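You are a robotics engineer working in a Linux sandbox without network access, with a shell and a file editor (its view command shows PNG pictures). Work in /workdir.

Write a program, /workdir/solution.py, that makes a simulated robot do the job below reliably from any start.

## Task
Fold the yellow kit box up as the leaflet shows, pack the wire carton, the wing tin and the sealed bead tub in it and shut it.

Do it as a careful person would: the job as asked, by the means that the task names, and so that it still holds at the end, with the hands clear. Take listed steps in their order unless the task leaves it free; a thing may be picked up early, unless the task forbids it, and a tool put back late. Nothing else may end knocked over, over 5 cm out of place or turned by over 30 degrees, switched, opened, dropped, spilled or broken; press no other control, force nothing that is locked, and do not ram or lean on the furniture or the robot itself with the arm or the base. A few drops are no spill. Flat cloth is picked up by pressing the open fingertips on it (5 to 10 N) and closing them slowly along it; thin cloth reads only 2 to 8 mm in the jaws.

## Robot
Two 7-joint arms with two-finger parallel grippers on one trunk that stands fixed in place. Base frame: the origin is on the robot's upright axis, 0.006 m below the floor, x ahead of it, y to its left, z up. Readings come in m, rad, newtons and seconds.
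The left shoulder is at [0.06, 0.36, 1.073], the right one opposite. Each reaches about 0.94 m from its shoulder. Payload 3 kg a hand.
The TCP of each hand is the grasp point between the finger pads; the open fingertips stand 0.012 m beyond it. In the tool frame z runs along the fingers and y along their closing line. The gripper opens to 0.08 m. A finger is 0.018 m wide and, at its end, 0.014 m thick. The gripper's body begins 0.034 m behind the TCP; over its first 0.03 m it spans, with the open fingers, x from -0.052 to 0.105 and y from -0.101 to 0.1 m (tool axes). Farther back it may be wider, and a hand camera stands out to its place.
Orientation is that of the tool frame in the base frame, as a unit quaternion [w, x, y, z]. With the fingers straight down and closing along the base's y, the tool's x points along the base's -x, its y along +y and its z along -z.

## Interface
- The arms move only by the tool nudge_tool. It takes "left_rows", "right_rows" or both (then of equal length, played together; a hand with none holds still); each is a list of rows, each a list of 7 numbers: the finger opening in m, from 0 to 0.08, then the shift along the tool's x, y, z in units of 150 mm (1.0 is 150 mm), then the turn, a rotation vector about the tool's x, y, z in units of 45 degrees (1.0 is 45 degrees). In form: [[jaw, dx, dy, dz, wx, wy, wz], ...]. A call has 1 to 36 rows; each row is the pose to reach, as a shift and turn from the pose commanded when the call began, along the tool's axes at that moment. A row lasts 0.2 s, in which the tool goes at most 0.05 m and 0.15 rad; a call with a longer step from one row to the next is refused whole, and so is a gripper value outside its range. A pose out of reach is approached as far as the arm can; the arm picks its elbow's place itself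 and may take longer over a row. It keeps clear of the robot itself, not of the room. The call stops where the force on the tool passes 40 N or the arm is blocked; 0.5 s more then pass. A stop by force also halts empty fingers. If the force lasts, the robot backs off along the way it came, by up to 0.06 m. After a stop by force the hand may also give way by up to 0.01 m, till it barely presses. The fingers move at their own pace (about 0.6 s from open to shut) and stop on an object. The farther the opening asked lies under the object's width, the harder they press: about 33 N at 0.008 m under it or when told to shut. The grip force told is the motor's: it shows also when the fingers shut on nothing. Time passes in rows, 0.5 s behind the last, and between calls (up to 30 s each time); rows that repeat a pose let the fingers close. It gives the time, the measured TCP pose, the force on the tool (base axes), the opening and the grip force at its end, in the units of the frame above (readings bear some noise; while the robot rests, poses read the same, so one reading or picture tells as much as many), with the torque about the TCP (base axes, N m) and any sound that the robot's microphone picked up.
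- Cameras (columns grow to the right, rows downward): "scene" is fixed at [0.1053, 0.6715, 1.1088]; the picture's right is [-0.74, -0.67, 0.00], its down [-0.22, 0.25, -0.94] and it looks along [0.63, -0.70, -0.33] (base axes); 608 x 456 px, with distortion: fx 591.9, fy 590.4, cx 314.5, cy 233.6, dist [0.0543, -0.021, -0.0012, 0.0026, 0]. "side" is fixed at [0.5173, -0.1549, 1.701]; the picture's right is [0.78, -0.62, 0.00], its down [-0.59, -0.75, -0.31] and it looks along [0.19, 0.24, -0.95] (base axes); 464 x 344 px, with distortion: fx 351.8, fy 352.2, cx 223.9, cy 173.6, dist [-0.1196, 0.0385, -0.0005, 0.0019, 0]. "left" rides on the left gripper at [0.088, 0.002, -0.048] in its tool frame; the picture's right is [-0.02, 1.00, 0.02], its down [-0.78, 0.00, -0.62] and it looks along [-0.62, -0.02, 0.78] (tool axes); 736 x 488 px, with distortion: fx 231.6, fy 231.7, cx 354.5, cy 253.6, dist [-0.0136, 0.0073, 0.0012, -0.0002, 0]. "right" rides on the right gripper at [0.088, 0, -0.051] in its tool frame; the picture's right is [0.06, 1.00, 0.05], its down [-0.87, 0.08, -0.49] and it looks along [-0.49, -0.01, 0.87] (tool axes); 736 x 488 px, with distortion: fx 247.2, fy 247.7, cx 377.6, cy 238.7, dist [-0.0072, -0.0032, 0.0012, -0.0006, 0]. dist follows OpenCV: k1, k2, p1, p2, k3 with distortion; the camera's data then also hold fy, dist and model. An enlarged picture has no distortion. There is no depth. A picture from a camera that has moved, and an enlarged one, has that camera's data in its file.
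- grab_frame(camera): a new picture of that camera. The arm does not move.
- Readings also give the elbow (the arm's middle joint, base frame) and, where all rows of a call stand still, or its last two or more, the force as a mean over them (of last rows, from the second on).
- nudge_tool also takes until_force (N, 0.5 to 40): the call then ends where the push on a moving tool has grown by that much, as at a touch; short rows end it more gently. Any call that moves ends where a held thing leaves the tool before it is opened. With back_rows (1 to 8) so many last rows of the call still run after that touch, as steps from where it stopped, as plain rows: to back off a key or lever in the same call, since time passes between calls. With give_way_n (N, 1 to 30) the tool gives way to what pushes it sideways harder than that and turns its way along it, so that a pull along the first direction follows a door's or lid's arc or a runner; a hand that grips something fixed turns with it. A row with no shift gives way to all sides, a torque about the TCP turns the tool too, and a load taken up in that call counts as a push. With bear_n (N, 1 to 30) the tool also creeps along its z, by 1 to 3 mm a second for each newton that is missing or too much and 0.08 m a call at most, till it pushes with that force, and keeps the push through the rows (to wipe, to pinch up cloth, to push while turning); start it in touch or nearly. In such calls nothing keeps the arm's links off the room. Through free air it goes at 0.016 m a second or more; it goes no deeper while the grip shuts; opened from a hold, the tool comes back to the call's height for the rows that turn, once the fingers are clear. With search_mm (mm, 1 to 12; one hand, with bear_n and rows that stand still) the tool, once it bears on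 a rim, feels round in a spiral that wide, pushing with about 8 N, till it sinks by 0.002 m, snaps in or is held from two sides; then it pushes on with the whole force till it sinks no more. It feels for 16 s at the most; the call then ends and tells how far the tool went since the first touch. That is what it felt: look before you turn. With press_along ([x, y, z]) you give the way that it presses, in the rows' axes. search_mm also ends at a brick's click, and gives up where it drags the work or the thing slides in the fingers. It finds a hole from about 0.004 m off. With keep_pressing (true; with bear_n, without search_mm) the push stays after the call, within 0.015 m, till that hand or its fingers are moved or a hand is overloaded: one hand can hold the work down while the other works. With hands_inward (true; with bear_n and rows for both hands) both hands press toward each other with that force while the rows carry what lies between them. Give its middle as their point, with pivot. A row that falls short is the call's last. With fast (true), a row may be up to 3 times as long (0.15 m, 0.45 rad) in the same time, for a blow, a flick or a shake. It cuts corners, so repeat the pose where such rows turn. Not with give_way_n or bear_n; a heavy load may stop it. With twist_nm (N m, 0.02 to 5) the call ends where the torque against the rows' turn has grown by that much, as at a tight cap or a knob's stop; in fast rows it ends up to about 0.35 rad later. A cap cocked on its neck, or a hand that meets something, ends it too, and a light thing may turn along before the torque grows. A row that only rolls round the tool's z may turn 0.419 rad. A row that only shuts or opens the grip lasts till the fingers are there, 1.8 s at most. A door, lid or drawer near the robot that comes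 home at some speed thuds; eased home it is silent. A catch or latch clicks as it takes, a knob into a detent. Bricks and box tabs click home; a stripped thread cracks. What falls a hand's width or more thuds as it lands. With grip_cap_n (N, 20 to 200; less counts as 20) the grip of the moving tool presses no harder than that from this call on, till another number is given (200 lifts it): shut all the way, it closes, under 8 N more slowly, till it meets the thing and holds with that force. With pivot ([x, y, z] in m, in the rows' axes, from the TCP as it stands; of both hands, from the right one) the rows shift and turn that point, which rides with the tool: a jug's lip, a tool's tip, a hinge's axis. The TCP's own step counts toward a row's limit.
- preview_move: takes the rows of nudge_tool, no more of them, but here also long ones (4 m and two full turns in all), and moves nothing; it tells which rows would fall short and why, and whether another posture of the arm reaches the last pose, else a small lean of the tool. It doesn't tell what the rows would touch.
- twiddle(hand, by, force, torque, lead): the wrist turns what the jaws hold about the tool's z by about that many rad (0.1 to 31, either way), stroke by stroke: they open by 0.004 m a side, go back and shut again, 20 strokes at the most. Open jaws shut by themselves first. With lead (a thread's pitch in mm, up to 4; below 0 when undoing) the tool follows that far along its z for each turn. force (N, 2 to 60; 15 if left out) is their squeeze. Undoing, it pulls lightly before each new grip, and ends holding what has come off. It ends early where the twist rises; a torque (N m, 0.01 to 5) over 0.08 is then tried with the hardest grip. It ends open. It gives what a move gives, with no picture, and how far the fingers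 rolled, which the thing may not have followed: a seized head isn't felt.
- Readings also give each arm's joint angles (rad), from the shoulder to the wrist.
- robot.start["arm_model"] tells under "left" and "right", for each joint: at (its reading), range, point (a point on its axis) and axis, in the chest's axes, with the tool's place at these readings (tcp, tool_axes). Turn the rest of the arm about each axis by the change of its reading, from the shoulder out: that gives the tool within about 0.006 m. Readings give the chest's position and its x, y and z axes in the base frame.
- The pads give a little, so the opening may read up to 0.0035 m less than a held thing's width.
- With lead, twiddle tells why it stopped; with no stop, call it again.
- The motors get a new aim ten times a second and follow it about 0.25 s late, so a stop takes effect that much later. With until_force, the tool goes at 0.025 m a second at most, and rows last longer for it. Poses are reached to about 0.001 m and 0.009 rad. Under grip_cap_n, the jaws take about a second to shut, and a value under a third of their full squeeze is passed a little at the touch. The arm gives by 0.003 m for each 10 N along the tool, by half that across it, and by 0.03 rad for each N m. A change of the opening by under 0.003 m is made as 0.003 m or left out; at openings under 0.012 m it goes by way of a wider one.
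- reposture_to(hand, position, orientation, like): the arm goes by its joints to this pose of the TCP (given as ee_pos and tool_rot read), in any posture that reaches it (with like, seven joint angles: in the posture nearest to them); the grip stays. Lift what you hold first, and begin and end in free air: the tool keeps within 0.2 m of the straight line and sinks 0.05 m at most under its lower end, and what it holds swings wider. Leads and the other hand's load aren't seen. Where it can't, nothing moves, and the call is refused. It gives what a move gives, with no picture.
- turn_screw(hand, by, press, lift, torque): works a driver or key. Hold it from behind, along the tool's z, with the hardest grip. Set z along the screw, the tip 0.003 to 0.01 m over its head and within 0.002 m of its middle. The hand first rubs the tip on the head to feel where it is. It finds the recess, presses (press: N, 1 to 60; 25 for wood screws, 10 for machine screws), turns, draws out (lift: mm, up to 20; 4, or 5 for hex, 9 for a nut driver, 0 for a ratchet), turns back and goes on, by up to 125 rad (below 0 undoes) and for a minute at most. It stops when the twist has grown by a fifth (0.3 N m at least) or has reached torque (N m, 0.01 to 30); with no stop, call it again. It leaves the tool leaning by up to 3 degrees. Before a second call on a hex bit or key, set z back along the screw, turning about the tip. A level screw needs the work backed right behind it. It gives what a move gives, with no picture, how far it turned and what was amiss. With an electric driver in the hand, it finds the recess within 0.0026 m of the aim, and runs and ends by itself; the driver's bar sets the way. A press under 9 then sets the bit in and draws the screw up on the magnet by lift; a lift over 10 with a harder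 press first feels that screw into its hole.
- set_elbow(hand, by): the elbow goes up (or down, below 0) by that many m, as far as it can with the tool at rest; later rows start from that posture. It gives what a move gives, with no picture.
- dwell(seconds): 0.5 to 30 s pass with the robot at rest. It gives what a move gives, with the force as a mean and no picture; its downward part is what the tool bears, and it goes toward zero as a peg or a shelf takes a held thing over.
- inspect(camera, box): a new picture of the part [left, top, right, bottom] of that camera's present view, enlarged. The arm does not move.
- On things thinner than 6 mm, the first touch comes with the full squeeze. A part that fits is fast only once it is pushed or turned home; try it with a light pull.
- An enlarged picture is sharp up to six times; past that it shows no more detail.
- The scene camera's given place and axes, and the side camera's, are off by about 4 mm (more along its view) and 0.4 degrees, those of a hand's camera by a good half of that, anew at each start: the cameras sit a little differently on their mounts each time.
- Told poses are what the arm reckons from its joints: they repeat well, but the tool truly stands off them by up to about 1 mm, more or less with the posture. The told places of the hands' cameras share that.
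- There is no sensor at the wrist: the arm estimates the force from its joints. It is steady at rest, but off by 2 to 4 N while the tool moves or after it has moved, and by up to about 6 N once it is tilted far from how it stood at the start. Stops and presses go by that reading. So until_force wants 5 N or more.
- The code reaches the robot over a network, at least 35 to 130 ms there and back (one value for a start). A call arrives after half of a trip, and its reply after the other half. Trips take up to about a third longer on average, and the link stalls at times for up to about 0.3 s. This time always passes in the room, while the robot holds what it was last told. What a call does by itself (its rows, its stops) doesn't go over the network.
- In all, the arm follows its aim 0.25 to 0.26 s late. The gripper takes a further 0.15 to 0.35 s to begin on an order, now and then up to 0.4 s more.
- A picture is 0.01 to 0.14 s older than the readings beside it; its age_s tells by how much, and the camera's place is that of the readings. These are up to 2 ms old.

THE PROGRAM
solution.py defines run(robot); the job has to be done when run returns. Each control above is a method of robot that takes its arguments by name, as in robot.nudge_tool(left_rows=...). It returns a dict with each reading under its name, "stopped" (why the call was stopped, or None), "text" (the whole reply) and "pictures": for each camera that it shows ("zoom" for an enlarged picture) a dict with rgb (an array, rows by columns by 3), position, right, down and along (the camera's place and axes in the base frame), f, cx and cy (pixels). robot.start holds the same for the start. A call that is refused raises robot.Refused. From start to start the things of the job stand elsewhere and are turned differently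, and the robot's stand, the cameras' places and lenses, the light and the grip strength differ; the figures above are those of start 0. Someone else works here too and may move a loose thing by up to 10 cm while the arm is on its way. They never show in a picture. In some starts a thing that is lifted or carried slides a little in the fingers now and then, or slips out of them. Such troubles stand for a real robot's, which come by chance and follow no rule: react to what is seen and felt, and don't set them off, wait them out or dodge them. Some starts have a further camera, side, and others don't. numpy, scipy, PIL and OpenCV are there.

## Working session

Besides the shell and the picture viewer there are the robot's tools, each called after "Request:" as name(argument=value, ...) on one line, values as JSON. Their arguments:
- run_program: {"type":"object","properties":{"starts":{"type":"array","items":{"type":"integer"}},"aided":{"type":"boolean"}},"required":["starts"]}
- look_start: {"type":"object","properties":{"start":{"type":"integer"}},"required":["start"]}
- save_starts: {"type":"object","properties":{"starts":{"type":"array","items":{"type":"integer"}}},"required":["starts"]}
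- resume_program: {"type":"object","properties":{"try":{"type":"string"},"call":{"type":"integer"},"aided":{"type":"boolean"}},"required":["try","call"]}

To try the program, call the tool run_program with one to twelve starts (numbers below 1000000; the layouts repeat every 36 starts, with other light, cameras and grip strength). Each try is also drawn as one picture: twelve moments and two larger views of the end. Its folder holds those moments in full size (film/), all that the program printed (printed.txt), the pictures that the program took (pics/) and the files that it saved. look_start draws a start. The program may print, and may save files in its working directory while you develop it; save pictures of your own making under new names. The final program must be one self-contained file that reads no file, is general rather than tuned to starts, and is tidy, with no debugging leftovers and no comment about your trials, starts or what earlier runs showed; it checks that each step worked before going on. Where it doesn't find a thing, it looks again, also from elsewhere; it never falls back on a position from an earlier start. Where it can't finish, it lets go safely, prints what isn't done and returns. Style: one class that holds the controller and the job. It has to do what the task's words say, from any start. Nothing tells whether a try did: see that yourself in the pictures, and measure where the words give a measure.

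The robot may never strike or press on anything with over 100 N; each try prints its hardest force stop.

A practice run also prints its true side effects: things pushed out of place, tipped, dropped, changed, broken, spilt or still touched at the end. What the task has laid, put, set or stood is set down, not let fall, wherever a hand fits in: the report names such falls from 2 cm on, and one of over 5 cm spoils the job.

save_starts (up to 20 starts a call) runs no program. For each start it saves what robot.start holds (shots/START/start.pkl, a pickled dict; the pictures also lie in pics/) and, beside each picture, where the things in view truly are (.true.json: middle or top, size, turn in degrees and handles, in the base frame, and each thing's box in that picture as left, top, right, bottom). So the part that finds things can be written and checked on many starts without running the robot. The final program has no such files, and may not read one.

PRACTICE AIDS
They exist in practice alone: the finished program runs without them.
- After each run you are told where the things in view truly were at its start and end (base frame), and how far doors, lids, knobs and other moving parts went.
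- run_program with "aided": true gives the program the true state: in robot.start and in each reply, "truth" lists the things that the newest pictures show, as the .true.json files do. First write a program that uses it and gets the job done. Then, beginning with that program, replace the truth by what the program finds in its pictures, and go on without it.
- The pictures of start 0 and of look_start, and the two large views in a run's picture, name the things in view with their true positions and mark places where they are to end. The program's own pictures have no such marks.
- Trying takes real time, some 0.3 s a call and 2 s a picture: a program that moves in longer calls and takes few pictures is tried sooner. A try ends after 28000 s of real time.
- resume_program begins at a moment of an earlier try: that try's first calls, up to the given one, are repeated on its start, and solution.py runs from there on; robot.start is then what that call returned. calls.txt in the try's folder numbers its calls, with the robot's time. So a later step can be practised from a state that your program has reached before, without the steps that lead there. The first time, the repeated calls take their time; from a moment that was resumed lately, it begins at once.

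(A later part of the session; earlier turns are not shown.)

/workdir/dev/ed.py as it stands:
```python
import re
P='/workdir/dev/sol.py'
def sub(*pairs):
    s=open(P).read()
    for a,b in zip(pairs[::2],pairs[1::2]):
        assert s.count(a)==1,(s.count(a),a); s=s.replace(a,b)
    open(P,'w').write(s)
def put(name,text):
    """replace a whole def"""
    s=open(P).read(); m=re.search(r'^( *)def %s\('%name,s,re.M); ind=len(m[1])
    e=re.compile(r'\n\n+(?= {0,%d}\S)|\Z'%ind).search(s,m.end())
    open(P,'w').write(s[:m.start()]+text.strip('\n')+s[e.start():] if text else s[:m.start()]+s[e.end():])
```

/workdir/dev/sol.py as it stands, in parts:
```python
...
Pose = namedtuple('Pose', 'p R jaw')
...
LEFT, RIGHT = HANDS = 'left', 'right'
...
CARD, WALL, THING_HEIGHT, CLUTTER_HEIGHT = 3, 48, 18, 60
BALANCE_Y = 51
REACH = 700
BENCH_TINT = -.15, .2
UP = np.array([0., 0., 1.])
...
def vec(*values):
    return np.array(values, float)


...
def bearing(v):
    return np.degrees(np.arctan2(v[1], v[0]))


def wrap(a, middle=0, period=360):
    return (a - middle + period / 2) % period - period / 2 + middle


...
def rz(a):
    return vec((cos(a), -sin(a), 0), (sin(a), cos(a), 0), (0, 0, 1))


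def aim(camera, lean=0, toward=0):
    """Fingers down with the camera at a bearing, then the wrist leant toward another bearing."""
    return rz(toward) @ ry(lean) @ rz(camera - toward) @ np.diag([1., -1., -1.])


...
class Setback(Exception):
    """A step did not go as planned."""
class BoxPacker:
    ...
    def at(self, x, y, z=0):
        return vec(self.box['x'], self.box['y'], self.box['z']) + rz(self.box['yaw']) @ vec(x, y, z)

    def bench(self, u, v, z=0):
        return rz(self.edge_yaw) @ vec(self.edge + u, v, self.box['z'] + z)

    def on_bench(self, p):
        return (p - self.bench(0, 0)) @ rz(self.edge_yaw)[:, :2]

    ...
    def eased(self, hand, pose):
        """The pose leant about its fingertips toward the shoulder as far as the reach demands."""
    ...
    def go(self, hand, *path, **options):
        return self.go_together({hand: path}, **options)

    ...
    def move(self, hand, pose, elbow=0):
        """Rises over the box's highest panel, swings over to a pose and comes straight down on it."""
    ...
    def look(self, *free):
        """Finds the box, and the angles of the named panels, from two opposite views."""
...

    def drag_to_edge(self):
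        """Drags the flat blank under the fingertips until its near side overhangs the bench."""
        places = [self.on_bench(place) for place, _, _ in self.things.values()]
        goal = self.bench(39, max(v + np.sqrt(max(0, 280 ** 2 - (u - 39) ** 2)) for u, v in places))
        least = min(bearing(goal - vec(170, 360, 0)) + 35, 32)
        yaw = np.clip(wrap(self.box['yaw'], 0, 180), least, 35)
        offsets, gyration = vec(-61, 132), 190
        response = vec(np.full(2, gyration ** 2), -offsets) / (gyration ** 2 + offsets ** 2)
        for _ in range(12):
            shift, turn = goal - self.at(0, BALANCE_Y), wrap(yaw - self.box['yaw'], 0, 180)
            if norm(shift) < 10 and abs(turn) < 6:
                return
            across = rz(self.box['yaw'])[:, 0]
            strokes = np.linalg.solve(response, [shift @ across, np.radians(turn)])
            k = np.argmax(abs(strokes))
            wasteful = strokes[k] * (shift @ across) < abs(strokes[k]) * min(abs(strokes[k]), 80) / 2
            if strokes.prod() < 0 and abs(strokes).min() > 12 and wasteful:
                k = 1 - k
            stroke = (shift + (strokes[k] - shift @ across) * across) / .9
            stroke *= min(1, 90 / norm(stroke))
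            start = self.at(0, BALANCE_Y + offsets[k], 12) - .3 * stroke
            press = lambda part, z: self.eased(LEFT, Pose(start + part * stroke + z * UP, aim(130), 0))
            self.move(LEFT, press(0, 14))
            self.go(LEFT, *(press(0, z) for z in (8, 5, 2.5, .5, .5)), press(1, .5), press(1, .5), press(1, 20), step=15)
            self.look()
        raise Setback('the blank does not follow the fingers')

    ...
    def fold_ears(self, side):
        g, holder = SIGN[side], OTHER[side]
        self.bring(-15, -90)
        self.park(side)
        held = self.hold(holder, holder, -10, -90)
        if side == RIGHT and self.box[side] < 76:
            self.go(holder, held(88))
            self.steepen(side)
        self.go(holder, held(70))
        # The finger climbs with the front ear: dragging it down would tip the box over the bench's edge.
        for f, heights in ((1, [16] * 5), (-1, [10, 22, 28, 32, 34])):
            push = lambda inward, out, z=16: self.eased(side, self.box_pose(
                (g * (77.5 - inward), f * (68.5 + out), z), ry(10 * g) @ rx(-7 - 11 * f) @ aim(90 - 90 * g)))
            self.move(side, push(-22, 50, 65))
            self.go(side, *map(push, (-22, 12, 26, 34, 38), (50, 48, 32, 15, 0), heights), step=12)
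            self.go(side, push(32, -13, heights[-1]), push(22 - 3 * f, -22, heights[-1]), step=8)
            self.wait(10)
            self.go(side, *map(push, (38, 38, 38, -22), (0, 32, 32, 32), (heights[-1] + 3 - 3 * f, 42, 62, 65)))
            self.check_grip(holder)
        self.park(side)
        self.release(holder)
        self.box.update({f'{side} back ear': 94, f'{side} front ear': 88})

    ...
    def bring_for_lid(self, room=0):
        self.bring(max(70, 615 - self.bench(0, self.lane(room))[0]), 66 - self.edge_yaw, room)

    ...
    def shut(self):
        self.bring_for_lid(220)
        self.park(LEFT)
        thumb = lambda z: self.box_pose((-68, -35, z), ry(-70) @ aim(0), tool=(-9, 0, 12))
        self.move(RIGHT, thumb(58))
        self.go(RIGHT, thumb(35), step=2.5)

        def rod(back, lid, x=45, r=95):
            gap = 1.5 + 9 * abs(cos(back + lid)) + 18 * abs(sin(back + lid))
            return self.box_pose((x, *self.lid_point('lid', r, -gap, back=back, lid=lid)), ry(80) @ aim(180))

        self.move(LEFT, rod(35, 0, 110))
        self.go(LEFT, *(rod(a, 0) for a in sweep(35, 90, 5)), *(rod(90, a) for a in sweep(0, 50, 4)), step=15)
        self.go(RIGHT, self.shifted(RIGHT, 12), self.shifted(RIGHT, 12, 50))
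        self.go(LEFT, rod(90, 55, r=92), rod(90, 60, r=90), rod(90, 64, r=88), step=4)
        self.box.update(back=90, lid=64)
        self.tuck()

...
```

```bash
cd /workdir/dev && cat > /tmp/e.py <<'EOF'
import sys; sys.path.insert(0,'/workdir/dev')
from ed import *
put('drag_to_edge','''
    def strokes(self):
        """The drags that stay over the bench: start, stroke, and the blank's balance point and turn after it."""
        balance, yaw = self.at(0, BALANCE_Y), wrap(self.box['yaw'], 0, 180)
        for y, length, heading in product((-45, 38, 183), range(10, 81, 5), range(0, 360, 10)):
            start, stroke = self.at(0, y) + rz(yaw) @ (30, 0, 0), rz(heading) @ (length, 0, 0)
            spin = np.cross(start - balance, stroke) / (GYRATION ** 2 + norm(start - balance) ** 2)
            after = balance + stroke - np.cross(spin, start - balance)
            if all(self.on_bench(vec(start, start + stroke, after))[:, 0] > (15, 25, 28)):
                yield start, stroke, after, yaw + np.degrees(spin[2])

    def drag_to_edge(self):
        """Drags the flat blank under the fingertips until its near side overhangs the bench."""
        places = [self.on_bench(place) for place, _, _ in self.things.values()]
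        goal = self.bench(39, max(v + np.sqrt(max(0, 280 ** 2 - (u - 39) ** 2)) for u, v in places))
        least = min(bearing(goal - vec(170, 360, 0)) + 35, 32)
        miss = lambda balance, yaw: np.hypot(norm(goal - balance), 5.5 * (np.clip(yaw, least - 4, 37) - yaw))
        for _ in range(12):
            if miss(self.at(0, BALANCE_Y), wrap(self.box['yaw'], 0, 180)) < 11:
                return
            start, stroke, *_ = min(self.strokes(), key=lambda option: miss(*option[2:]))
            press = lambda part, z: self.eased(LEFT, Pose(start + part * stroke + (12 + z) * UP, aim(130), 0))
            self.move(LEFT, press(0, 14))
            self.go(LEFT, *map(press, [0] * 5 + [1.1] * 3, (8, 5, 2.5, .5, .5, .5, .5, 20)), step=15)
            self.look()
        raise Setback('the blank does not follow the fingers')
''')
sub("BALANCE_Y = 51\n","BALANCE_Y, GYRATION = 51, 190\n",
"""        # The finger climbs with the front ear: dragging it down would tip the box over the bench's edge.
        for f, heights in ((1, [16] * 5), (-1, [10, 22, 28, 32, 34])):""","""        for f, heights in ((1, [16] * 5), (-1, [12, 14, 19, 22, 24])):""",
"""            self.move(side, push(-22, 50, 65))
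            self.go(side, *map(push, (-22, 12, 26, 34, 38), (50, 48, 32, 15, 0), heights), step=12)
""","""            self.move(side, push(-32, 50, heights[0]))
            for a in zip((-22, 12, 26, 34, 38), (50, 48, 32, 15, 0), heights): self.go(side, push(*a), step=12)
""")
EOF
python3 /tmp/e.py; cd ..; sed -n '103,106p' runs/055_start16/calls.txt | cut -c1-150; dev/B state=055_start16:104 'stop=raise the front'
```

```text
103 225.7 s nudge_tool
104 225.8 s grab_frame
105 230.6 s reposture_to
106 231.8 s nudge_tool
```

Request:
resume_program(try="055_start16", call=104, aided=true)

```text
start 16: the program ran to its end; ended at 403 s after 89 calls; force stops 0; side effects: none; picture: runs/056_start16/film.png
truly, at the start (base frame, m): yellow kit box middle [0.682, 0.075, 0.747], turned -1.0 degrees; wire carton middle [0.741, -0.137, 0.754], turned 63.0 degrees; yellow kit box inside top [0.682, 0.077, 0.749], turned -1.0 degrees; wing tin middle [0.661, -0.159, 0.754], turned 122.0 degrees; sealed bead tub middle [0.562, -0.139, 0.756], turned 136.0 degrees; round punch middle [0.571, -0.302, 0.774], turned -73.0 degrees; round punch middle [0.612, -0.29, 0.774], turned -73.0 degrees; round punch middle [0.654, -0.277, 0.774], turned -73.0 degrees; yellow kit box left back ear middle [0.585, 0.171, 0.747], turned to 0.0 degrees (shut 90.0, open 0.0); yellow kit box left lid wing middle [0.597, 0.263, 0.747], turned to 0.0 degrees (shut 90.0, open 0.0); round punch middle [0.695, -0.265, 0.774], turned -73.0 degrees; guide plate middle [0.609, -0.454, 0.753], turned -91.0 degrees; punch stand middle [0.674, -0.271, 0.753], turned -73.0 degrees; round punch middle [0.736, -0.253, 0.774], turned -73.0 degrees; cutter die middle [0.721,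 -0.437, 0.771], turned -97.0 degrees; yellow kit box left side middle [0.582, 0.077, 0.747], turned to -0.0 degrees (shut 90.0, open 0.0)
truly, at the end (base frame, m): yellow kit box middle [0.494, 0.017, 0.747], turned -87.0 degrees; wire carton middle [0.741, -0.137, 0.754], turned 63.0 degrees; yellow kit box inside top [0.496, 0.017, 0.748], turned -87.0 degrees; wing tin middle [0.661, -0.159, 0.754], turned 122.0 degrees; sealed bead tub middle [0.562, -0.139, 0.756], turned 136.0 degrees; yellow kit box left back ear middle [0.556, 0.082, 0.778], turned to 93.9 degrees (shut 90.0, open 0.0); yellow kit box right back ear middle [0.562, -0.034, 0.774], turned to 95.4 degrees (shut 90.0, open 0.0); yellow kit box right side middle [0.498, -0.062, 0.769], turned to 81.2 degrees (shut 90.0, open 0.0); yellow kit box left side middle [0.489, 0.102, 0.768], turned to 69.8 degrees (shut 90.0, open 0.0); yellow kit box back wall middle [0.588, 0.023, 0.749], turned to -1.3 degrees (shut 90.0, open 0.0); yellow kit box right front ear middle [0.432, -0.038, 0.772], turned to 96.6 degrees (shut 90.0, open 0.0); yellow kit box left front ear middle [0.42, 0.071, 0.776], turned to 86.9 degrees (shut 90.0, open 0.0); round punch middle [0.571, -0.302, 0.774], turned -73.0 degrees; yellow kit box front wall middle [0.4, 0.012, 0.745], turned to -0.0 degrees (shut 90.0, open 0.0); round punch middle [0.612, -0.29, 0.774], turned -73.0 degrees; yellow kit box lid middle [0.677, 0.028, 0.748], turned to -0.6 degrees (shut 90.0, open 0.0)
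truly, parts that move: yellow kit box left back ear turns from 90 (shut) to 0 (open) degrees: 0 at the start, 0 to 157.6 on the way, 93.9 at the end; yellow kit box left lid wing turns from 90 (shut) to 0 (open) degrees: 0 at the start, 0 to 0.1 on the way, 0.1 at the end; yellow kit box left side turns from 90 (shut) to 0 (open) degrees: -0 at the start, -0 to 119.7 on the way, 69.8 at the end; yellow kit box lid turns from 90 (shut) to 0 (open) degrees: 0 at the start, -1 to 0.1 on the way, -0.6 at the end; yellow kit box back wall turns from 90 (shut) to 0 (open) degrees: -0 at the start, -2 to 0.3 on the way, -1.3 at the end; yellow kit box right side turns from 90 (shut) to 0 (open) degrees: -0 at the start, -0 to 135.8 on the way, 81.2 at the end; yellow kit box right back ear turns from 90 (shut) to 0 (open) degrees: 0 at the start, -1.8 to 159.7 on the way, 95.4 at the end; yellow kit box front wall turns from 90 (shut) to 0 (open) degrees: -0 at the start, -0 to 0.1 on the way, -0 at the end
```

```bash
cd /workdir && dev/L '056*'; dev/F 056_start16 112 215 | grep -v -E 'look|park|hold'
```

```text
# 056_start16
== 104 t=226 fold the left ears in
 145 look 494,18,-88 err 1.4 1.3 -0.8 le=68/68 lbe=100/94 lfe=82/87 ri=66/70
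== 145 t=304 fold the right ears in
 191 look 496,17,-87 err 1.9 0.3 0.2 le=68/70 ri=80/81 rbe=94/95 rfe=88/97
END 191 t=402
  x=494 y=17 z=744 ya=-87 ri=81 le=70 rbe=95 lbe=94 rfe=97 lfe=87
112 fold_ears:628 move l F2 o0.0 e0  
113 fold_ears:628 move l F1 o0.0  
114 fold_ears:628 move l F1 o0.0 e0  
115 fold_ears:629 go l F1 o0.0 e1  
116 fold_ears:629 go l F1 o0.0 e1  le=78 lbe=34
117 fold_ears:629 go l F1 o0.0 e1  lbe=63
118 fold_ears:629 go l F3 o0.0 e1  lbe=89
119 fold_ears:629 go l F4 o0.0 e0  le=76 lbe=113
120 fold_ears:630 go l F2 o0.0 e0  le=64 lbe=158
121 fold_ears:631 wait   
122 fold_ears:632 go l F2 o0.0 e0  lbe=94
123 fold_ears:628 move l F2 o0.0 e0  
124 fold_ears:628 move l F2 o0.0  
125 fold_ears:628 move l F1 o0.0 e1  
126 fold_ears:629 go l F1 o0.0 e1  lfe=4
127 fold_ears:629 go l F2 o0.0 e1  le=88 lfe=33
128 fold_ears:629 go l F1 o0.0 e1  lfe=67
129 fold_ears:629 go l F1 o0.0 e1  lfe=92
130 fold_ears:629 go l F2 o0.0 e1  le=85 lfe=119
131 fold_ears:630 go l F3 o0.0 e0  le=69 lfe=147
132 fold_ears:631 wait   
133 fold_ears:632 go l F2 o0.0 e1  lfe=87
136 fold_ears:635 release r F2 o29.9 e0  
137 fold_ears:635 release r F2 o29.9 e1  
151 fold_ears:622 go l F4 o2.7 e1  le=88
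152 fold_ears:623 steepen r F2 o0.0 e0  
153 fold_ears:623 steepen r F3 o0.0  
154 fold_ears:623 steepen r F1 o0.0 e0  
155 fold_ears:623 steepen r F5 o0.0 e2  ri=135
156 fold_ears:623 steepen   y=20
157 fold_ears:623 steepen r F1 o0.0 e0  ri=81
158 fold_ears:624 go l F3 o2.7 e1  y=17 le=70
159 fold_ears:628 move r F2 o0.0 e0  
160 fold_ears:628 move r F2 o0.0  
161 fold_ears:628 move r F1 o0.0 e1  
162 fold_ears:629 go r F1 o0.0 e1  
163 fold_ears:629 go r F3 o0.0 e1  x=495 rbe=31
164 fold_ears:629 go r F1 o0.0 e1  rbe=62
165 fold_ears:629 go r F1 o0.0 e0  ri=84 rbe=87
166 fold_ears:629 go r F1 o0.0 e1  rbe=114
167 fold_ears:630 go r F1 o0.0 e0  ri=73 rbe=160
168 fold_ears:631 wait   
169 fold_ears:632 go r F2 o0.0 e1  rbe=95
170 fold_ears:628 move r F1 o0.0 e0  
171 fold_ears:628 move r F0 o0.0  
172 fold_ears:628 move r F1 o0.0 e0  
173 fold_ears:629 go r F0 o0.0 e1  
174 fold_ears:629 go r F2 o0.0 e0  ri=88 rfe=36
175 fold_ears:629 go r F2 o0.0 e0  rfe=66
176 fold_ears:629 go r F2 o0.0 e1  rfe=90
177 fold_ears:629 go r F3 o0.0 e1  ri=91 rfe=116
178 fold_ears:630 go r F4 o0.0 e1  rfe=162
179 fold_ears:631 wait   
180 fold_ears:632 go r F2 o0.0 e1  ri=81 rfe=97
183 fold_ears:635 release l F2 o29.9 e1  z=744
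184 fold_ears:635 release l F3 o29.9 e0  
```

```bash
cd /workdir/dev && cat > /tmp/e.py <<'EOF'
import sys; sys.path.insert(0,'/workdir/dev')
from ed import *
sub("""            for a in zip((-22, 12, 26, 34, 38), (50, 48, 32, 15, 0), heights): self.go(side, push(*a), step=12)
""","""            self.go(side, *map(push, (12, 26, 34, 38), (48, 32, 15, 0), heights[1:]), step=12)
""","self.bring_for_lid(220)","self.bring_for_lid(238)")
EOF
python3 /tmp/e.py; cd ..; dev/B
```

```text
(no output)
```

Request:
run_program(starts=[16,8,6,0], aided=true)

```text
start 16: the program ran to its end; ended at 1023 s after 590 calls; force stops 0; side effects: none; picture: runs/057_start16/film.png
truly, at the start (base frame, m): yellow kit box middle [0.682, 0.075, 0.747], turned -1.0 degrees; wire carton middle [0.741, -0.137, 0.754], turned 63.0 degrees; yellow kit box inside top [0.682, 0.077, 0.749], turned -1.0 degrees; wing tin middle [0.661, -0.159, 0.754], turned 122.0 degrees; sealed bead tub middle [0.562, -0.139, 0.756], turned 136.0 degrees; round punch middle [0.571, -0.302, 0.774], turned -73.0 degrees; round punch middle [0.612, -0.29, 0.774], turned -73.0 degrees; round punch middle [0.654, -0.277, 0.774], turned -73.0 degrees; yellow kit box left back ear middle [0.585, 0.171, 0.747], turned to 0.0 degrees (shut 90.0, open 0.0); yellow kit box left lid wing middle [0.597, 0.263, 0.747], turned to 0.0 degrees (shut 90.0, open 0.0); round punch middle [0.695, -0.265, 0.774], turned -73.0 degrees; guide plate middle [0.609, -0.454, 0.753], turned -91.0 degrees; punch stand middle [0.674, -0.271, 0.753], turned -73.0 degrees; round punch middle [0.736, -0.253, 0.774], turned -73.0 degrees; cutter die middle [0.721, -0.437, 0.771], turned -97.0 degrees;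 yellow kit box left side middle [0.582, 0.077, 0.747], turned to -0.0 degrees (shut 90.0, open 0.0)
truly, at the end (base frame, m): yellow kit box middle [0.617, 0.022, 0.747], turned 66.0 degrees; wire carton middle [0.741, -0.137, 0.754], turned 63.0 degrees; yellow kit box inside top [0.615, 0.023, 0.749], turned 66.0 degrees; wing tin middle [0.661, -0.159, 0.754], turned 122.0 degrees; sealed bead tub middle [0.562, -0.139, 0.756], turned 136.0 degrees; yellow kit box right lid wing middle [0.506, 0.168, 0.82], turned to 0.2 degrees (shut 90.0, open 0.0); yellow kit box lid flap middle [0.424, 0.107, 0.878], turned to 45.8 degrees (shut 90.0, open 0.0); round punch middle [0.571, -0.302, 0.774], turned -73.0 degrees; round punch middle [0.612, -0.29, 0.774], turned -73.0 degrees; yellow kit box lid middle [0.472, 0.086, 0.818], turned to 0.1 degrees (shut 90.0, open 0.0); round punch middle [0.654, -0.277, 0.774], turned -73.0 degrees; yellow kit box right back ear middle [0.577, 0.096, 0.77], turned to 95.7 degrees (shut 90.0, open 0.0); guide plate middle [0.609, -0.454, 0.753], turned -91.0 degrees; round punch middle [0.695, -0.265, 0.774], turned -73.0 degrees; punch stand middle [0.674, -0.271, 0.753], turned -73.0 degrees; yellow kit box right side middle [0.648, 0.092, 0.77], turned to 89.1 degrees (shut 90.0, open 0.0)
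truly, parts that move: yellow kit box left back ear turns from 90 (shut) to 0 (open) degrees: 0 at the start, 0 to 158.5 on the way, 93.7 at the end; yellow kit box left lid wing turns from 90 (shut) to 0 (open) degrees: 0 at the start, 0 to 0.1 on the way, 0.1 at the end; yellow kit box left side turns from 90 (shut) to 0 (open) degrees: -0 at the start, -0 to 120.5 on the way, 90.2 at the end; yellow kit box lid turns from 90 (shut) to 0 (open) degrees: 0 at the start, -2.5 to 10 on the way, 0.1 at the end; yellow kit box back wall turns from 90 (shut) to 0 (open) degrees: -0 at the start, -2 to 40.4 on the way, 39.3 at the end; yellow kit box right side turns from 90 (shut) to 0 (open) degrees: -0 at the start, -0 to 135.5 on the way, 89.1 at the end; yellow kit box right back ear turns from 90 (shut) to 0 (open) degrees: 0 at the start, -1.4 to 161.4 on the way, 95.7 at the end; yellow kit box front wall turns from 90 (shut) to 0 (open) degrees: -0 at the start, -0.5 to 91.4 on the way, 89.4 at the end
Not done: pack the bead tub, and all after it (the bead tub does not stay in place).

start 8: the program ran to its end; ended at 677 s after 333 calls; force stops 2, the hardest at 45 N; side effects: none; picture: runs/057_start8/film.png
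truly, at the start (base frame, m): yellow kit box middle [0.691, 0.188, 0.747], turned 166.0 degrees; wire carton middle [0.778, -0.137, 0.755], turned 2.0 degrees; yellow kit box inside top [0.691, 0.187, 0.748], turned 166.0 degrees; wing tin middle [0.65, -0.162, 0.754], turned 170.0 degrees; sealed bead tub middle [0.904, -0.153, 0.755], turned -55.0 degrees; round punch middle [0.652, -0.276, 0.777], turned -88.0 degrees; yellow kit box right side middle [0.595, 0.213, 0.747], turned to -0.0 degrees (shut 90.0, open 0.0); yellow kit box right back ear middle [0.572, 0.122, 0.747], turned to 0.0 degrees (shut 90.0, open 0.0); round punch middle [0.701, -0.274, 0.777], turned -88.0 degrees; yellow kit box lid flap middle [0.626, -0.071, 0.747], turned to 0.0 degrees (shut 90.0, open 0.0); yellow kit box right front ear middle [0.619, 0.307, 0.747], turned to -0.0 degrees (shut 90.0, open 0.0); yellow kit box right lid wing middle [0.559, 0.03, 0.747], turned to 0.0 degrees (shut 90.0, open 0.0); yellow kit box back wall middle [0.668, 0.097, 0.747], turned to -0.0 degrees (shut 90.0, open 0.0); round punch middle [0.749, -0.272, 0.777], turned -88.0 degrees; yellow kit box front wall middle [0.714, 0.28, 0.747], turned to -0.0 degrees (shut 90.0, open 0.0); yellow kit box lid middle [0.646, 0.011, 0.747], turned to -0.0 degrees (shut 90.0, open 0.0)
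truly, at the end (base frame, m): yellow kit box middle [0.616, 0.03, 0.747], turned -35.0 degrees; wire carton middle [0.778, -0.137, 0.755], turned 2.0 degrees; yellow kit box inside top [0.617, 0.031, 0.748], turned -35.0 degrees; wing tin middle [0.65, -0.162, 0.754], turned 170.0 degrees; sealed bead tub middle [0.904, -0.153, 0.755], turned -55.0 degrees; yellow kit box left lid wing middle [0.649, 0.233, 0.747], turned to 0.3 degrees (shut 90.0, open 0.0); round punch middle [0.652, -0.276, 0.777], turned -88.0 degrees; yellow kit box left back ear middle [0.605, 0.119, 0.776], turned to 93.1 degrees (shut 90.0, open 0.0); round punch middle [0.701, -0.274, 0.777], turned -88.0 degrees; yellow kit box left side middle [0.547, 0.078, 0.768], turned to 70.9 degrees (shut 90.0, open 0.0); guide plate middle [0.649, -0.449, 0.752], turned -97.0 degrees; yellow kit box lid middle [0.72, 0.18, 0.747], turned to 0.0 degrees (shut 90.0, open 0.0); round punch middle [0.749, -0.272, 0.777], turned -88.0 degrees; yellow kit box lid flap middle [0.768, 0.25, 0.747], turned to 0.1 degrees (shut 90.0, open 0.0); yellow kit box inner wall middle [0.567, -0.041, 0.799], turned to 40.8 degrees (shut 90.0, open 0.0); yellow kit box wall top middle [0.557, -0.055, 0.781], turned to 55.7 degrees (shut 90.0, open 0.0)
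truly, parts that move: yellow kit box right side turns from 90 (shut) to 0 (open) degrees: -0 at the start, -0 to 134.2 on the way, 80.2 at the end; yellow kit box right back ear turns from 90 (shut) to 0 (open) degrees: 0 at the start, 0 to 160 on the way, 94.8 at the end; yellow kit box lid flap turns from 90 (shut) to 0 (open) degrees: 0 at the start, 0 to 0.1 on the way, 0.1 at the end; yellow kit box right front ear turns from 90 (shut) to 0 (open) degrees: -0 at the start, -0 to 159.9 on the way, 94.6 at the end; yellow kit box right lid wing turns from 90 (shut) to 0 (open) degrees: 0 at the start, 0 to 0.2 on the way, 0.2 at the end; yellow kit box back wall turns from 90 (shut) to 0 (open) degrees: -0 at the start, -1.9 to 1.2 on the way, -0.1 at the end; yellow kit box front wall turns from 90 (shut) to 0 (open) degrees: -0 at the start, -0.1 to 91.4 on the way, 43.8 at the end; yellow kit box lid turns from 90 (shut) to 0 (open) degrees: -0 at the start, -0.8 to 0.1 on the way, 0 at the end
Not done: roll the inner wall over, and all after it (stopped in row 8 (right hand): the force on the tool passed its limit at 45 N (the readings are from after the stop); the commanded pose is now the measured one).

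start 6: the program ran to its end; ended at 527 s after 264 calls; force stops 0; side effects: none; picture: runs/057_start6/film.png
truly, at the start (base frame, m): yellow kit box middle [0.679, 0.296, 0.751], turned -2.0 degrees; wire carton middle [0.65, 0.067, 0.759], turned 67.0 degrees; yellow kit box inside top [0.679, 0.298, 0.753], turned -2.0 degrees; wing tin middle [0.794, 0.005, 0.758], turned -20.0 degrees; sealed bead tub middle [0.735, 0.095, 0.76], turned 111.0 degrees; yellow kit box left back ear middle [0.583, 0.393, 0.751], turned to 0.0 degrees (shut 90.0, open 0.0); yellow kit box left lid wing middle [0.596, 0.485, 0.751], turned to 0.0 degrees (shut 90.0, open 0.0); round punch middle [0.613, -0.098, 0.78], turned -92.0 degrees; round punch middle [0.66, -0.1, 0.78], turned -92.0 degrees; yellow kit box left side middle [0.58, 0.3, 0.751], turned to -0.0 degrees (shut 90.0, open 0.0); yellow kit box back wall middle [0.682, 0.39, 0.751], turned to -0.0 degrees (shut 90.0, open 0.0); yellow kit box lid middle [0.685, 0.479, 0.751], turned to 0.0 degrees (shut 90.0, open 0.0); round punch middle [0.706, -0.102, 0.78], turned -92.0 degrees; yellow kit box lid flap middle [0.688, 0.564, 0.751], turned to 0.0 degrees (shut 90.0, open 0.0); round punch middle [0.753, -0.104, 0.78], turned -92.0 degrees; guide plate middle [0.613, -0.291, 0.757], turned -72.0 degrees
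truly, at the end (base frame, m): yellow kit box middle [0.507, 0.204, 0.751], turned -82.0 degrees; wire carton middle [0.65, 0.067, 0.759], turned 67.0 degrees; yellow kit box inside top [0.509, 0.204, 0.753], turned -82.0 degrees; wing tin middle [0.794, 0.005, 0.758], turned -20.0 degrees; sealed bead tub middle [0.735, 0.095, 0.76], turned 111.0 degrees; yellow kit box left side middle [0.494, 0.287, 0.773], turned to 72.0 degrees (shut 90.0, open 0.0); yellow kit box left back ear middle [0.564, 0.272, 0.781], turned to 94.1 degrees (shut 90.0, open 0.0); yellow kit box left front ear middle [0.403, 0.261, 0.776], turned to 25.7 degrees (shut 90.0, open 0.0); round punch middle [0.613, -0.098, 0.78], turned -92.0 degrees; guide plate middle [0.613, -0.291, 0.757], turned -72.0 degrees; yellow kit box left lid wing middle [0.678, 0.319, 0.752], turned to 0.3 degrees (shut 90.0, open 0.0); round punch middle [0.66, -0.1, 0.78], turned -92.0 degrees; yellow kit box back wall middle [0.6, 0.218, 0.752], turned to -0.8 degrees (shut 90.0, open 0.0); yellow kit box front wall middle [0.414, 0.19, 0.75], turned to -0.2 degrees (shut 90.0, open 0.0); round punch middle [0.706, -0.102, 0.78], turned -92.0 degrees; yellow kit box wall top middle [0.388, 0.186, 0.75], turned to -0.0 degrees (shut 90.0, open 0.0)
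truly, parts that move: yellow kit box left back ear turns from 90 (shut) to 0 (open) degrees: 0 at the start, 0 to 158.3 on the way, 94.1 at the end; yellow kit box left lid wing turns from 90 (shut) to 0 (open) degrees: 0 at the start, 0 to 0.3 on the way, 0.3 at the end; yellow kit box left side turns from 90 (shut) to 0 (open) degrees: -0 at the start, -0 to 121.4 on the way, 72 at the end; yellow kit box back wall turns from 90 (shut) to 0 (open) degrees: -0 at the start, -1.4 to 0.5 on the way, -0.8 at the end; yellow kit box lid turns from 90 (shut) to 0 (open) degrees: 0 at the start, -0.4 to 0.1 on the way, -0.2 at the end; yellow kit box lid flap turns from 90 (shut) to 0 (open) degrees: 0 at the start, 0 to 0 on the way, 0 at the end; yellow kit box right back ear turns from 90 (shut) to 0 (open) degrees: 0 at the start, 0 to 0.7 on the way, 0.7 at the end; yellow kit box right side turns from 90 (shut) to 0 (open) degrees: -0 at the start, -0 to 119.1 on the way, 69.6 at the end
Not done: fold the left ears in, and all after it (out of reach).

start 0: the program ran to its end; ended at 1114 s after 536 calls; force stops 0; side effects: none; picture: runs/057_start0/film.png
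truly, at the start (base frame, m): yellow kit box middle [0.711, 0.131, 0.747], turned 30.0 degrees; wire carton middle [0.629, -0.064, 0.755], turned 3.0 degrees; yellow kit box inside top [0.71, 0.133, 0.749], turned 30.0 degrees; wing tin middle [0.847, -0.086, 0.755], turned -113.0 degrees; sealed bead tub middle [0.745, -0.107, 0.755], turned -141.0 degrees; yellow kit box left back ear middle [0.578, 0.162, 0.747], turned to 0.0 degrees (shut 90.0, open 0.0); yellow kit box left lid wing middle [0.54, 0.247, 0.747], turned to 0.0 degrees (shut 90.0, open 0.0); yellow kit box back wall middle [0.663, 0.213, 0.747], turned to -0.0 degrees (shut 90.0, open 0.0); round punch middle [0.627, -0.226, 0.774], turned -80.0 degrees; yellow kit box lid middle [0.619, 0.29, 0.747], turned to -0.0 degrees (shut 90.0, open 0.0); yellow kit box left side middle [0.625, 0.081, 0.747], turned to 0.0 degrees (shut 90.0, open 0.0); round punch middle [0.67, -0.218, 0.774], turned -80.0 degrees; yellow kit box lid flap middle [0.576, 0.362, 0.747], turned to 0.0 degrees (shut 90.0, open 0.0); yellow kit box right back ear middle [0.749, 0.262, 0.747], turned to 0.0 degrees (shut 90.0, open 0.0); yellow kit box right lid wing middle [0.694, 0.337, 0.747], turned to 0.0 degrees (shut 90.0, open 0.0); guide plate middle [0.603, -0.416, 0.753], turned -96.0 degrees
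truly, at the end (base frame, m): yellow kit box middle [0.632, 0.082, 0.747], turned 63.0 degrees; yellow kit box inside top [0.631, 0.083, 0.749], turned 63.0 degrees; yellow kit box lid middle [0.626, 0.085, 0.791], turned to 93.7 degrees (shut 90.0, open 0.0); yellow kit box back wall middle [0.568, 0.115, 0.77], turned to 87.3 degrees (shut 90.0, open 0.0); yellow kit box wall top middle [0.693, 0.051, 0.793], turned to 80.9 degrees (shut 90.0, open 0.0); yellow kit box left lid wing middle [0.596, 0.022, 0.774], turned to 96.8 degrees (shut 90.0, open 0.0); round punch middle [0.627, -0.226, 0.774], turned -80.0 degrees; yellow kit box right lid wing middle [0.66, 0.147, 0.774], turned to 96.0 degrees (shut 90.0, open 0.0); yellow kit box left side middle [0.597, 0.014, 0.77], turned to 89.3 degrees (shut 90.0, open 0.0); yellow kit box right side middle [0.667, 0.15, 0.77], turned to 89.3 degrees (shut 90.0, open 0.0); yellow kit box lid flap middle [0.686, 0.055, 0.772], turned to 85.9 degrees (shut 90.0, open 0.0); yellow kit box inner wall middle [0.69, 0.053, 0.771], turned to 98.1 degrees (shut 90.0, open 0.0); yellow kit box front wall middle [0.696, 0.049, 0.77], turned to 89.4 degrees (shut 90.0, open 0.0); yellow kit box left front ear middle [0.671, 0.008, 0.77], turned to 89.6 degrees (shut 90.0, open 0.0); round punch middle [0.67, -0.218, 0.774], turned -80.0 degrees; guide plate middle [0.603, -0.416, 0.753], turned -96.0 degrees
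truly, parts that move: yellow kit box left back ear turns from 90 (shut) to 0 (open) degrees: 0 at the start, 0 to 155.6 on the way, 89.3 at the end; yellow kit box left lid wing turns from 90 (shut) to 0 (open) degrees: 0 at the start, -1.4 to 163 on the way, 96.8 at the end; yellow kit box back wall turns from 90 (shut) to 0 (open) degrees: -0 at the start, -2 to 90.7 on the way, 87.3 at the end; yellow kit box lid turns from 90 (shut) to 0 (open) degrees: -0 at the start, -2.4 to 93.7 on the way, 93.7 at the end; yellow kit box left side turns from 90 (shut) to 0 (open) degrees: 0 at the start, 0 to 120 on the way, 89.3 at the end; yellow kit box lid flap turns from 90 (shut) to 0 (open) degrees: 0 at the start, -2.7 to 91.8 on the way, 85.9 at the end; yellow kit box right back ear turns from 90 (shut) to 0 (open) degrees: 0 at the start, -0.7 to 161 on the way, 89.6 at the end; yellow kit box right lid wing turns from 90 (shut) to 0 (open) degrees: 0 at the start, 0 to 161.6 on the way, 96 at the end
```

```bash
cd /workdir; dev/L '057*' 30 | grep -v 'look .* err [-0-9. ]*\(le=[0-9/]* *\)*\(ri=[-0-9/]*\)*$'
```

```text
# 057_start0
 31 spot carton [1.3 1.1] -0 [-1. -1.] tin [ 0.7 -0.1] 1 [ 1. -2.] tub [1.2 1.5] 6 [-0. -0.]
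 edge 549 -5.6 mount [-0.6  5.1  0. ] lane [561. 102.]
== 31 t=61 raise the left side
== 60 t=130 raise the right side
== 95 t=210 fold the left ears in
 128 look 548,106,-97 err 1.7 0.5 -0.6 le=68/68 lbe=97/93 lfe=86/87 ri=70/70
== 128 t=286 fold the right ears in
 166 look 549,104,-95 err 1.2 -1.0 -0.4 le=68/70 ri=83/80 rbe=88/96 rfe=94/96
== 166 t=380 raise the front wall
 193 look 547,104,-95 err 1.2 0.5 -0.4 fr=51/52 le=72/71 ri=80/80
== 193 t=439 roll the inner wall over
 SETBACK 229 ['roll_front:677', 'check_grip:350'] the right hand has no proper grip: its jaws are 16.5 mm apart
 241 look 607,100,-47 err -0.6 0.2 -0.6 fr=92/90
== 241 t=526 click the tabs home
 ! 246 lock_front:685 go r F13 o0.0 e7 heard: click, click
== 255 t=555 raise the back wall
 299 look 609,98,21 err -0.1 -0.1 0.0 ba=40/40 fl=46/46
== 299 t=649 pack the wire carton
 319 spot tin [-0.8  1.2] -0 [-3. -1.] tub [0.3 1.1] -39 [0. 0.]
 322 spot carton [0.9 0.9] -3 [-1.  0.] tin [-0.1 -0.1] 1 [-1. -2.] tub [0.4 0.9] -39 [0. 0.]
 330 spot carton [-0.7  0.5] -0 [-0.  0.]
 344 look 631,96,66 err 1.3 0.3 -0.2 ba=38/39
== 344 t=727 pack the bead tub
 348 spot tin [0.3 1. ] 1 [-1. -2.]
 351 spot tin [ 1.3 -0.1] 1 [ 1. -2.] tub [1.2 1.5] -39 [-1. -1.]
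 359 spot tub [ 4.7 -3. ] -40 [1. 1.]
 363 spot tin [0.2 1. ] 0 [-1. -2.]
 366 spot tin [ 1.3 -0.1] 1 [ 1. -2.] tub [1.3 2.3] -40 [0. 0.]
 374 spot tub [-1.2  1.8] -40 [1. 1.]
 388 look 631,96,66 err 1.3 0.3 -0.2 ba=38/39
== 388 t=796 pack the wing tin
 392 spot tin [1.9 1.6] 1 [ 1. -1.]
 400 spot tin [-1.3 -0.1] -1 [-6. -6.]
 ! 405 pack:811 go r F2 o53.0 e11 touch
 415 look 631,97,66 err 0.3 0.8 -0.2 ba=38/39
== 415 t=850 fold the wings in
 480 look 638,24,65 err 1.8 -0.6 -0.4 ba=38/41 fl=46/46 lw=92/98 rw=92/97
== 480 t=988 shut the lid
 534 look 634,83,63 err 1.6 0.9 -0.2 ba=87/87 li=93/94
END 534 t=1113
  x=632 y=82 z=746 ya=63 lbe=89 lw=97 ba=87 li=94 le=89 fl=86 rbe=90 rw=96 ri=89 fr=89 to=81 lfe=90 rfe=90 in=98
# 057_start16
 edge 506 2.6 mount [-0. -1.  0.] lane [506.  18.]
== 69 t=150 raise the right side
== 104 t=227 fold the left ears in
 137 look 494,17,-88 err 1.8 -0.7 -0.2 le=66/68 lbe=98/94 lfe=83/87 ri=68/70
== 137 t=301 fold the right ears in
 175 look 497,16,-87 err 1.8 -0.2 0.2 le=68/70 ri=80/81 rbe=86/96 rfe=88/96
== 175 t=395 raise the front wall
 202 look 495,15,-87 err 0.8 -0.2 0.2 fr=51/52 le=70/72 ri=78/80
== 202 t=452 roll the inner wall over
 248 look 551,23,-37 err -0.3 0.8 -0.4 fr=89/90
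== 248 t=534 click the tabs home
 ! 253 lock_front:685 go r F19 o0.0 e8 heard: click, click
== 262 t=562 raise the back wall
 306 look 549,21,30 err -1.8 1.7 -0.4 ba=42/40 fl=46/46
== 306 t=657 pack the bead tub
 326 spot carton [1.5 0.4] 0 [-1. -1.] tin [-0.1  0. ] -0 [1. 3.]
 329 spot carton [1.4 0.3] 0 [-3.  1.] tin [-0.1  0.3] 0 [0. 0.] tub [-0.9  3.7] 44 [0. 0.]
 337 spot tub [ 5.6 -0.8] 44 [3. 3.]
 341 spot carton [1.8 0.1] 0 [-2. -1.] tin [-0.1 -0.2] -0 [1. 3.]
 344 spot carton [1.6 0.9] 0 [-2.  1.] tin [0.1 0.8] -0 [0. 0.] tub [-1.6  3.5] 44 [0. 0.]
 352 spot tub [ 4.9 -1. ] 44 [3. 3.]
 356 spot carton [1.2 0.1] 0 [-1. -1.] tin [-0.5 -0.2] -0 [1. 3.]
 359 spot carton [1.5 0.7] 0 [-3.  1.] tin [0.1 0.7] -0 [1. 0.] tub [-1.2  3.3] 44 [0. 0.]
 367 spot tub [ 5.3 -1.2] 44 [3. 3.]
 371 spot carton [ 1.1 -0.1] 0 [-2. -1.] tin [-0.4 -0.3] -0 [1. 2.]
 374 spot carton [1.4 0.6] 0 [-2.  1.] tin [-0.   0.4] -0 [0. 0.] tub [-1.3  3.2] 44 [0. 1.]
 382 spot tub [ 5.2 -1.3] 44 [3. 3.]
 386 spot carton [1.7 0.2] 0 [-1. -1.] tin [-0.1 -0.1] 0 [1. 3.]
 389 spot carton [1.4 0.7] -0 [-2.  1.] tin [-0.   0.5] -0 [1. 0.] tub [-1.5  4. ] 44 [0. 1.]
 397 spot tub [ 5.  -1.5] 44 [3. 3.]
 SETBACK 397 ['pack:798', 'hover:794'] the bead tub does not stay in place
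 409 look 613,23,66 err -3.6 0.9 0.0 ba=42/39
 413 spot carton [1.6 0.2] 0 [-2. -1.] tin [-0.2 -0.1] -0 [1. 3.]
 416 spot carton [1.3 0.7] 0 [-2.  1.] tin [0.  0.6] -0 [1. 0.] tub [-1.1  3.9] 44 [0. 0.]
 424 spot tub [ 5.4 -1.6] 44 [3. 3.]
 428 spot carton [1.3 0.2] -1 [-2. -1.] tin [-0.1 -0.2] -1 [1. 2.]
 431 spot carton [1.4 0.9] 0 [-3.  1.] tin [0.1 0.8] -0 [1. 0.] tub [-1.2  3.7] 44 [0. 1.]
 439 spot tub [ 5.3 -0.8] 44 [3. 3.]
 443 spot carton [1.3 0.2] 0 [-2. -2.] tin [-0.2 -0.1] -0 [1. 3.]
 446 spot carton [1.3 0.9] 0 [-2.  1.] tin [-0.1  0.8] -0 [ 1. -0.] tub [-1.4  3.5] 44 [0. 1.]
 454 spot tub [ 5.1 -1. ] 44 [3. 3.]
 458 spot carton [1.4 0.1] 0 [-1. -1.] tin [-0.2 -0.1] -0 [1. 3.]
 461 spot carton [1.4 0.7] 0 [-2.  0.] tin [0.  0.8] -0 [1. 0.] tub [-1.   3.9] 44 [0. 1.]
 469 spot tub [ 5.  -1.1] -1 [3. 3.]
 473 spot carton [ 1.5 -0.1] 0 [-2. -1.] tin [-0.2 -0.5] -0 [1. 3.]
 476 spot carton [1.3 0.5] 0 [-3.  1.] tin [-0.   0.2] -0 [1. 0.] tub [-1.4  3.5] -1 [-0.  1.]
 484 spot tub [ 5.1 -0. ] 44 [3. 3.]
 SETBACK 484 ['pack:798', 'hover:794'] the bead tub does not stay in place
 496 look 613,22,66 err -3.6 0.4 0.0 ba=42/39
 500 spot carton [ 1.6 -0. ] 0 [-2. -1.] tin [ 0.  -0.3] -0 [1. 2.]
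 503 spot carton [1.2 0.7] 0 [-2.  1.] tin [0.  0.5] 0 [1. 0.] tub [-1.5  3.3] 44 [0. 1.]
 511 spot tub [ 6.  -1.2] 44 [3. 3.]
 515 spot carton [1.4 0.1] 0 [-2. -1.] tin [-0.1 -0.1] -0 [1. 2.]
 518 spot carton [1.4 0.8] 0 [-2.  0.] tin [0.  0.5] -0 [1. 0.] tub [-1.2  4.1] 44 [0. 0.]
 526 spot tub [ 5.3 -1.4] 44 [3. 3.]
 530 spot carton [1.3 0.1] 0 [-2. -1.] tin [-0.1 -0.1] -0 [1. 2.]
 533 spot carton [1.6 0.8] 0 [-2.  1.] tin [0.2 0.5] -0 [1. 0.] tub [-1.3  4. ] 44 [0. 1.]
 541 spot tub [ 5.2 -1.5] 44 [3. 3.]
 545 spot carton [1.4 0.4] 0 [-2. -1.] tin [-0.3  0.1] -0 [1. 3.]
 548 spot carton [1.  0.6] 0 [-3.  1.] tin [-0.1  0.5] 0 [1. 0.] tub [-1.4  3.8] 44 [0. 1.]
 556 spot tub [ 5.1 -0.7] 44 [3. 3.]
 560 spot carton [1.3 0.2] 0 [-2. -1.] tin [-0.2 -0.1] -0 [1. 2.]
 563 spot carton [1.1 0.5] 0 [-2.  0.] tin [-0.1  0.6] -0 [1. 0.] tub [-1.6  3.6] 44 [0. 1.]
 571 spot tub [ 5.4 -1.4] -1 [3. 3.]
 SETBACK 571 ['pack:798', 'hover:794'] the bead tub does not stay in place
 583 look 613,23,66 err -3.6 0.9 0.0 ba=42/39
END 588 t=1023
  x=617 y=22 z=746 ya=66 lbe=94 le=90 ba=39 ri=89 rbe=96 fr=89 to=85 lfe=90 rfe=90 in=94 fl=46
# 057_start6
 32 spot carton [-0.7  1.9] 1 [1. 1.] tin [0.7 0.1] 1 [-0.  3.] tub [0.7 3.7] -21 [0. 1.]
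 edge 516 6.6 mount [-2.5  1.1  0. ] lane [494. 223.]
== 32 t=64 raise the left side
== 94 t=192 raise the right side
== 129 t=272 fold the left ears in
 ! 147 fold_ears:629 go l F2 o0.0 e44 left hand out of reach, : row 6 (row 6: the arm would meet the other arm; short by 0.011 m and 0.0
 SETBACK 147 ['fold_ears:629', 'go:279'] out of reach
 161 look 502,206,-80 err -0.6 1.0 -0.0 le=76/72 lbe=94/94 lfe=26/23 ri=70/70
 ! 195 fold_ears:629 go l F2 o0.0 e62 left hand out of reach, : row 4 (row 4: the arm would meet the other arm; short by 0.011 m and 0.0
 SETBACK 195 ['fold_ears:629', 'go:279'] out of reach
 209 look 491,214,-83 err 0.4 0.5 -0.0 le=76/72 lbe=96/94 lfe=24/23 ri=72/70
 ! 243 fold_ears:629 go l F1 o0.0 e45 left hand out of reach, : row 6 (row 6: the arm would meet the other arm; short by 0.011 m and 0.0
 SETBACK 243 ['fold_ears:629', 'go:279'] out of reach
 257 look 507,204,-81 err -0.1 0.5 0.6 le=74/72 lbe=96/94 lfe=28/26 ri=71/70
END 262 t=527
  x=507 y=204 z=749 ya=-82 lbe=94 le=72 ri=70 lfe=26
# 057_start8
 edge 575 1.9 mount [-1.  1.  0.] lane [575.  21.]
== 90 t=188 raise the left side
== 124 t=263 fold the left ears in
 157 look 561,21,-89 err 1.4 -0.7 -0.5 le=66/68 lbe=97/93 lfe=84/87 ri=67/70
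== 157 t=338 fold the right ears in
 195 look 563,21,-88 err 1.9 -0.2 0.3 le=69/70 ri=77/80 rbe=94/95 rfe=88/95
== 195 t=431 raise the front wall
 222 look 560,20,-88 err -0.1 -0.7 0.5 fr=51/51 le=69/71 ri=77/80
== 222 t=487 roll the inner wall over
 SETBACK 258 ['roll_front:677', 'check_grip:350'] the right hand has no proper grip: its jaws are 18.8 mm apart
 270 look 614,17,-38 err 1.3 -1.0 0.9 fr=52/52 to=82/56 in=98/41 le=90/71
 ! 287 roll_front:673 go r F8 o37.0 e27 passed its limit at 45 N 
 SETBACK 287 ['roll_front:673', 'go:279'] passed its limit at 45 N 
 298 look 616,23,-36 err 1.3 -2.0 0.1 fr=34/46 to=82/56 in=98/41 le=90/71
 ! 315 roll_front:673 go r F7 o36.0 e27 passed its limit at 45 N 
 SETBACK 315 ['roll_front:673', 'go:279'] passed its limit at 45 N 
 326 look 616,28,-34 err -0.2 -2.0 0.7 fr=32/44 to=82/56 in=98/41 le=90/71
END 331 t=676
  x=616 y=30 z=745 ya=-35 ri=80 rbe=95 rfe=95 fr=44 le=71 lbe=93 to=56 lfe=86 in=41
```

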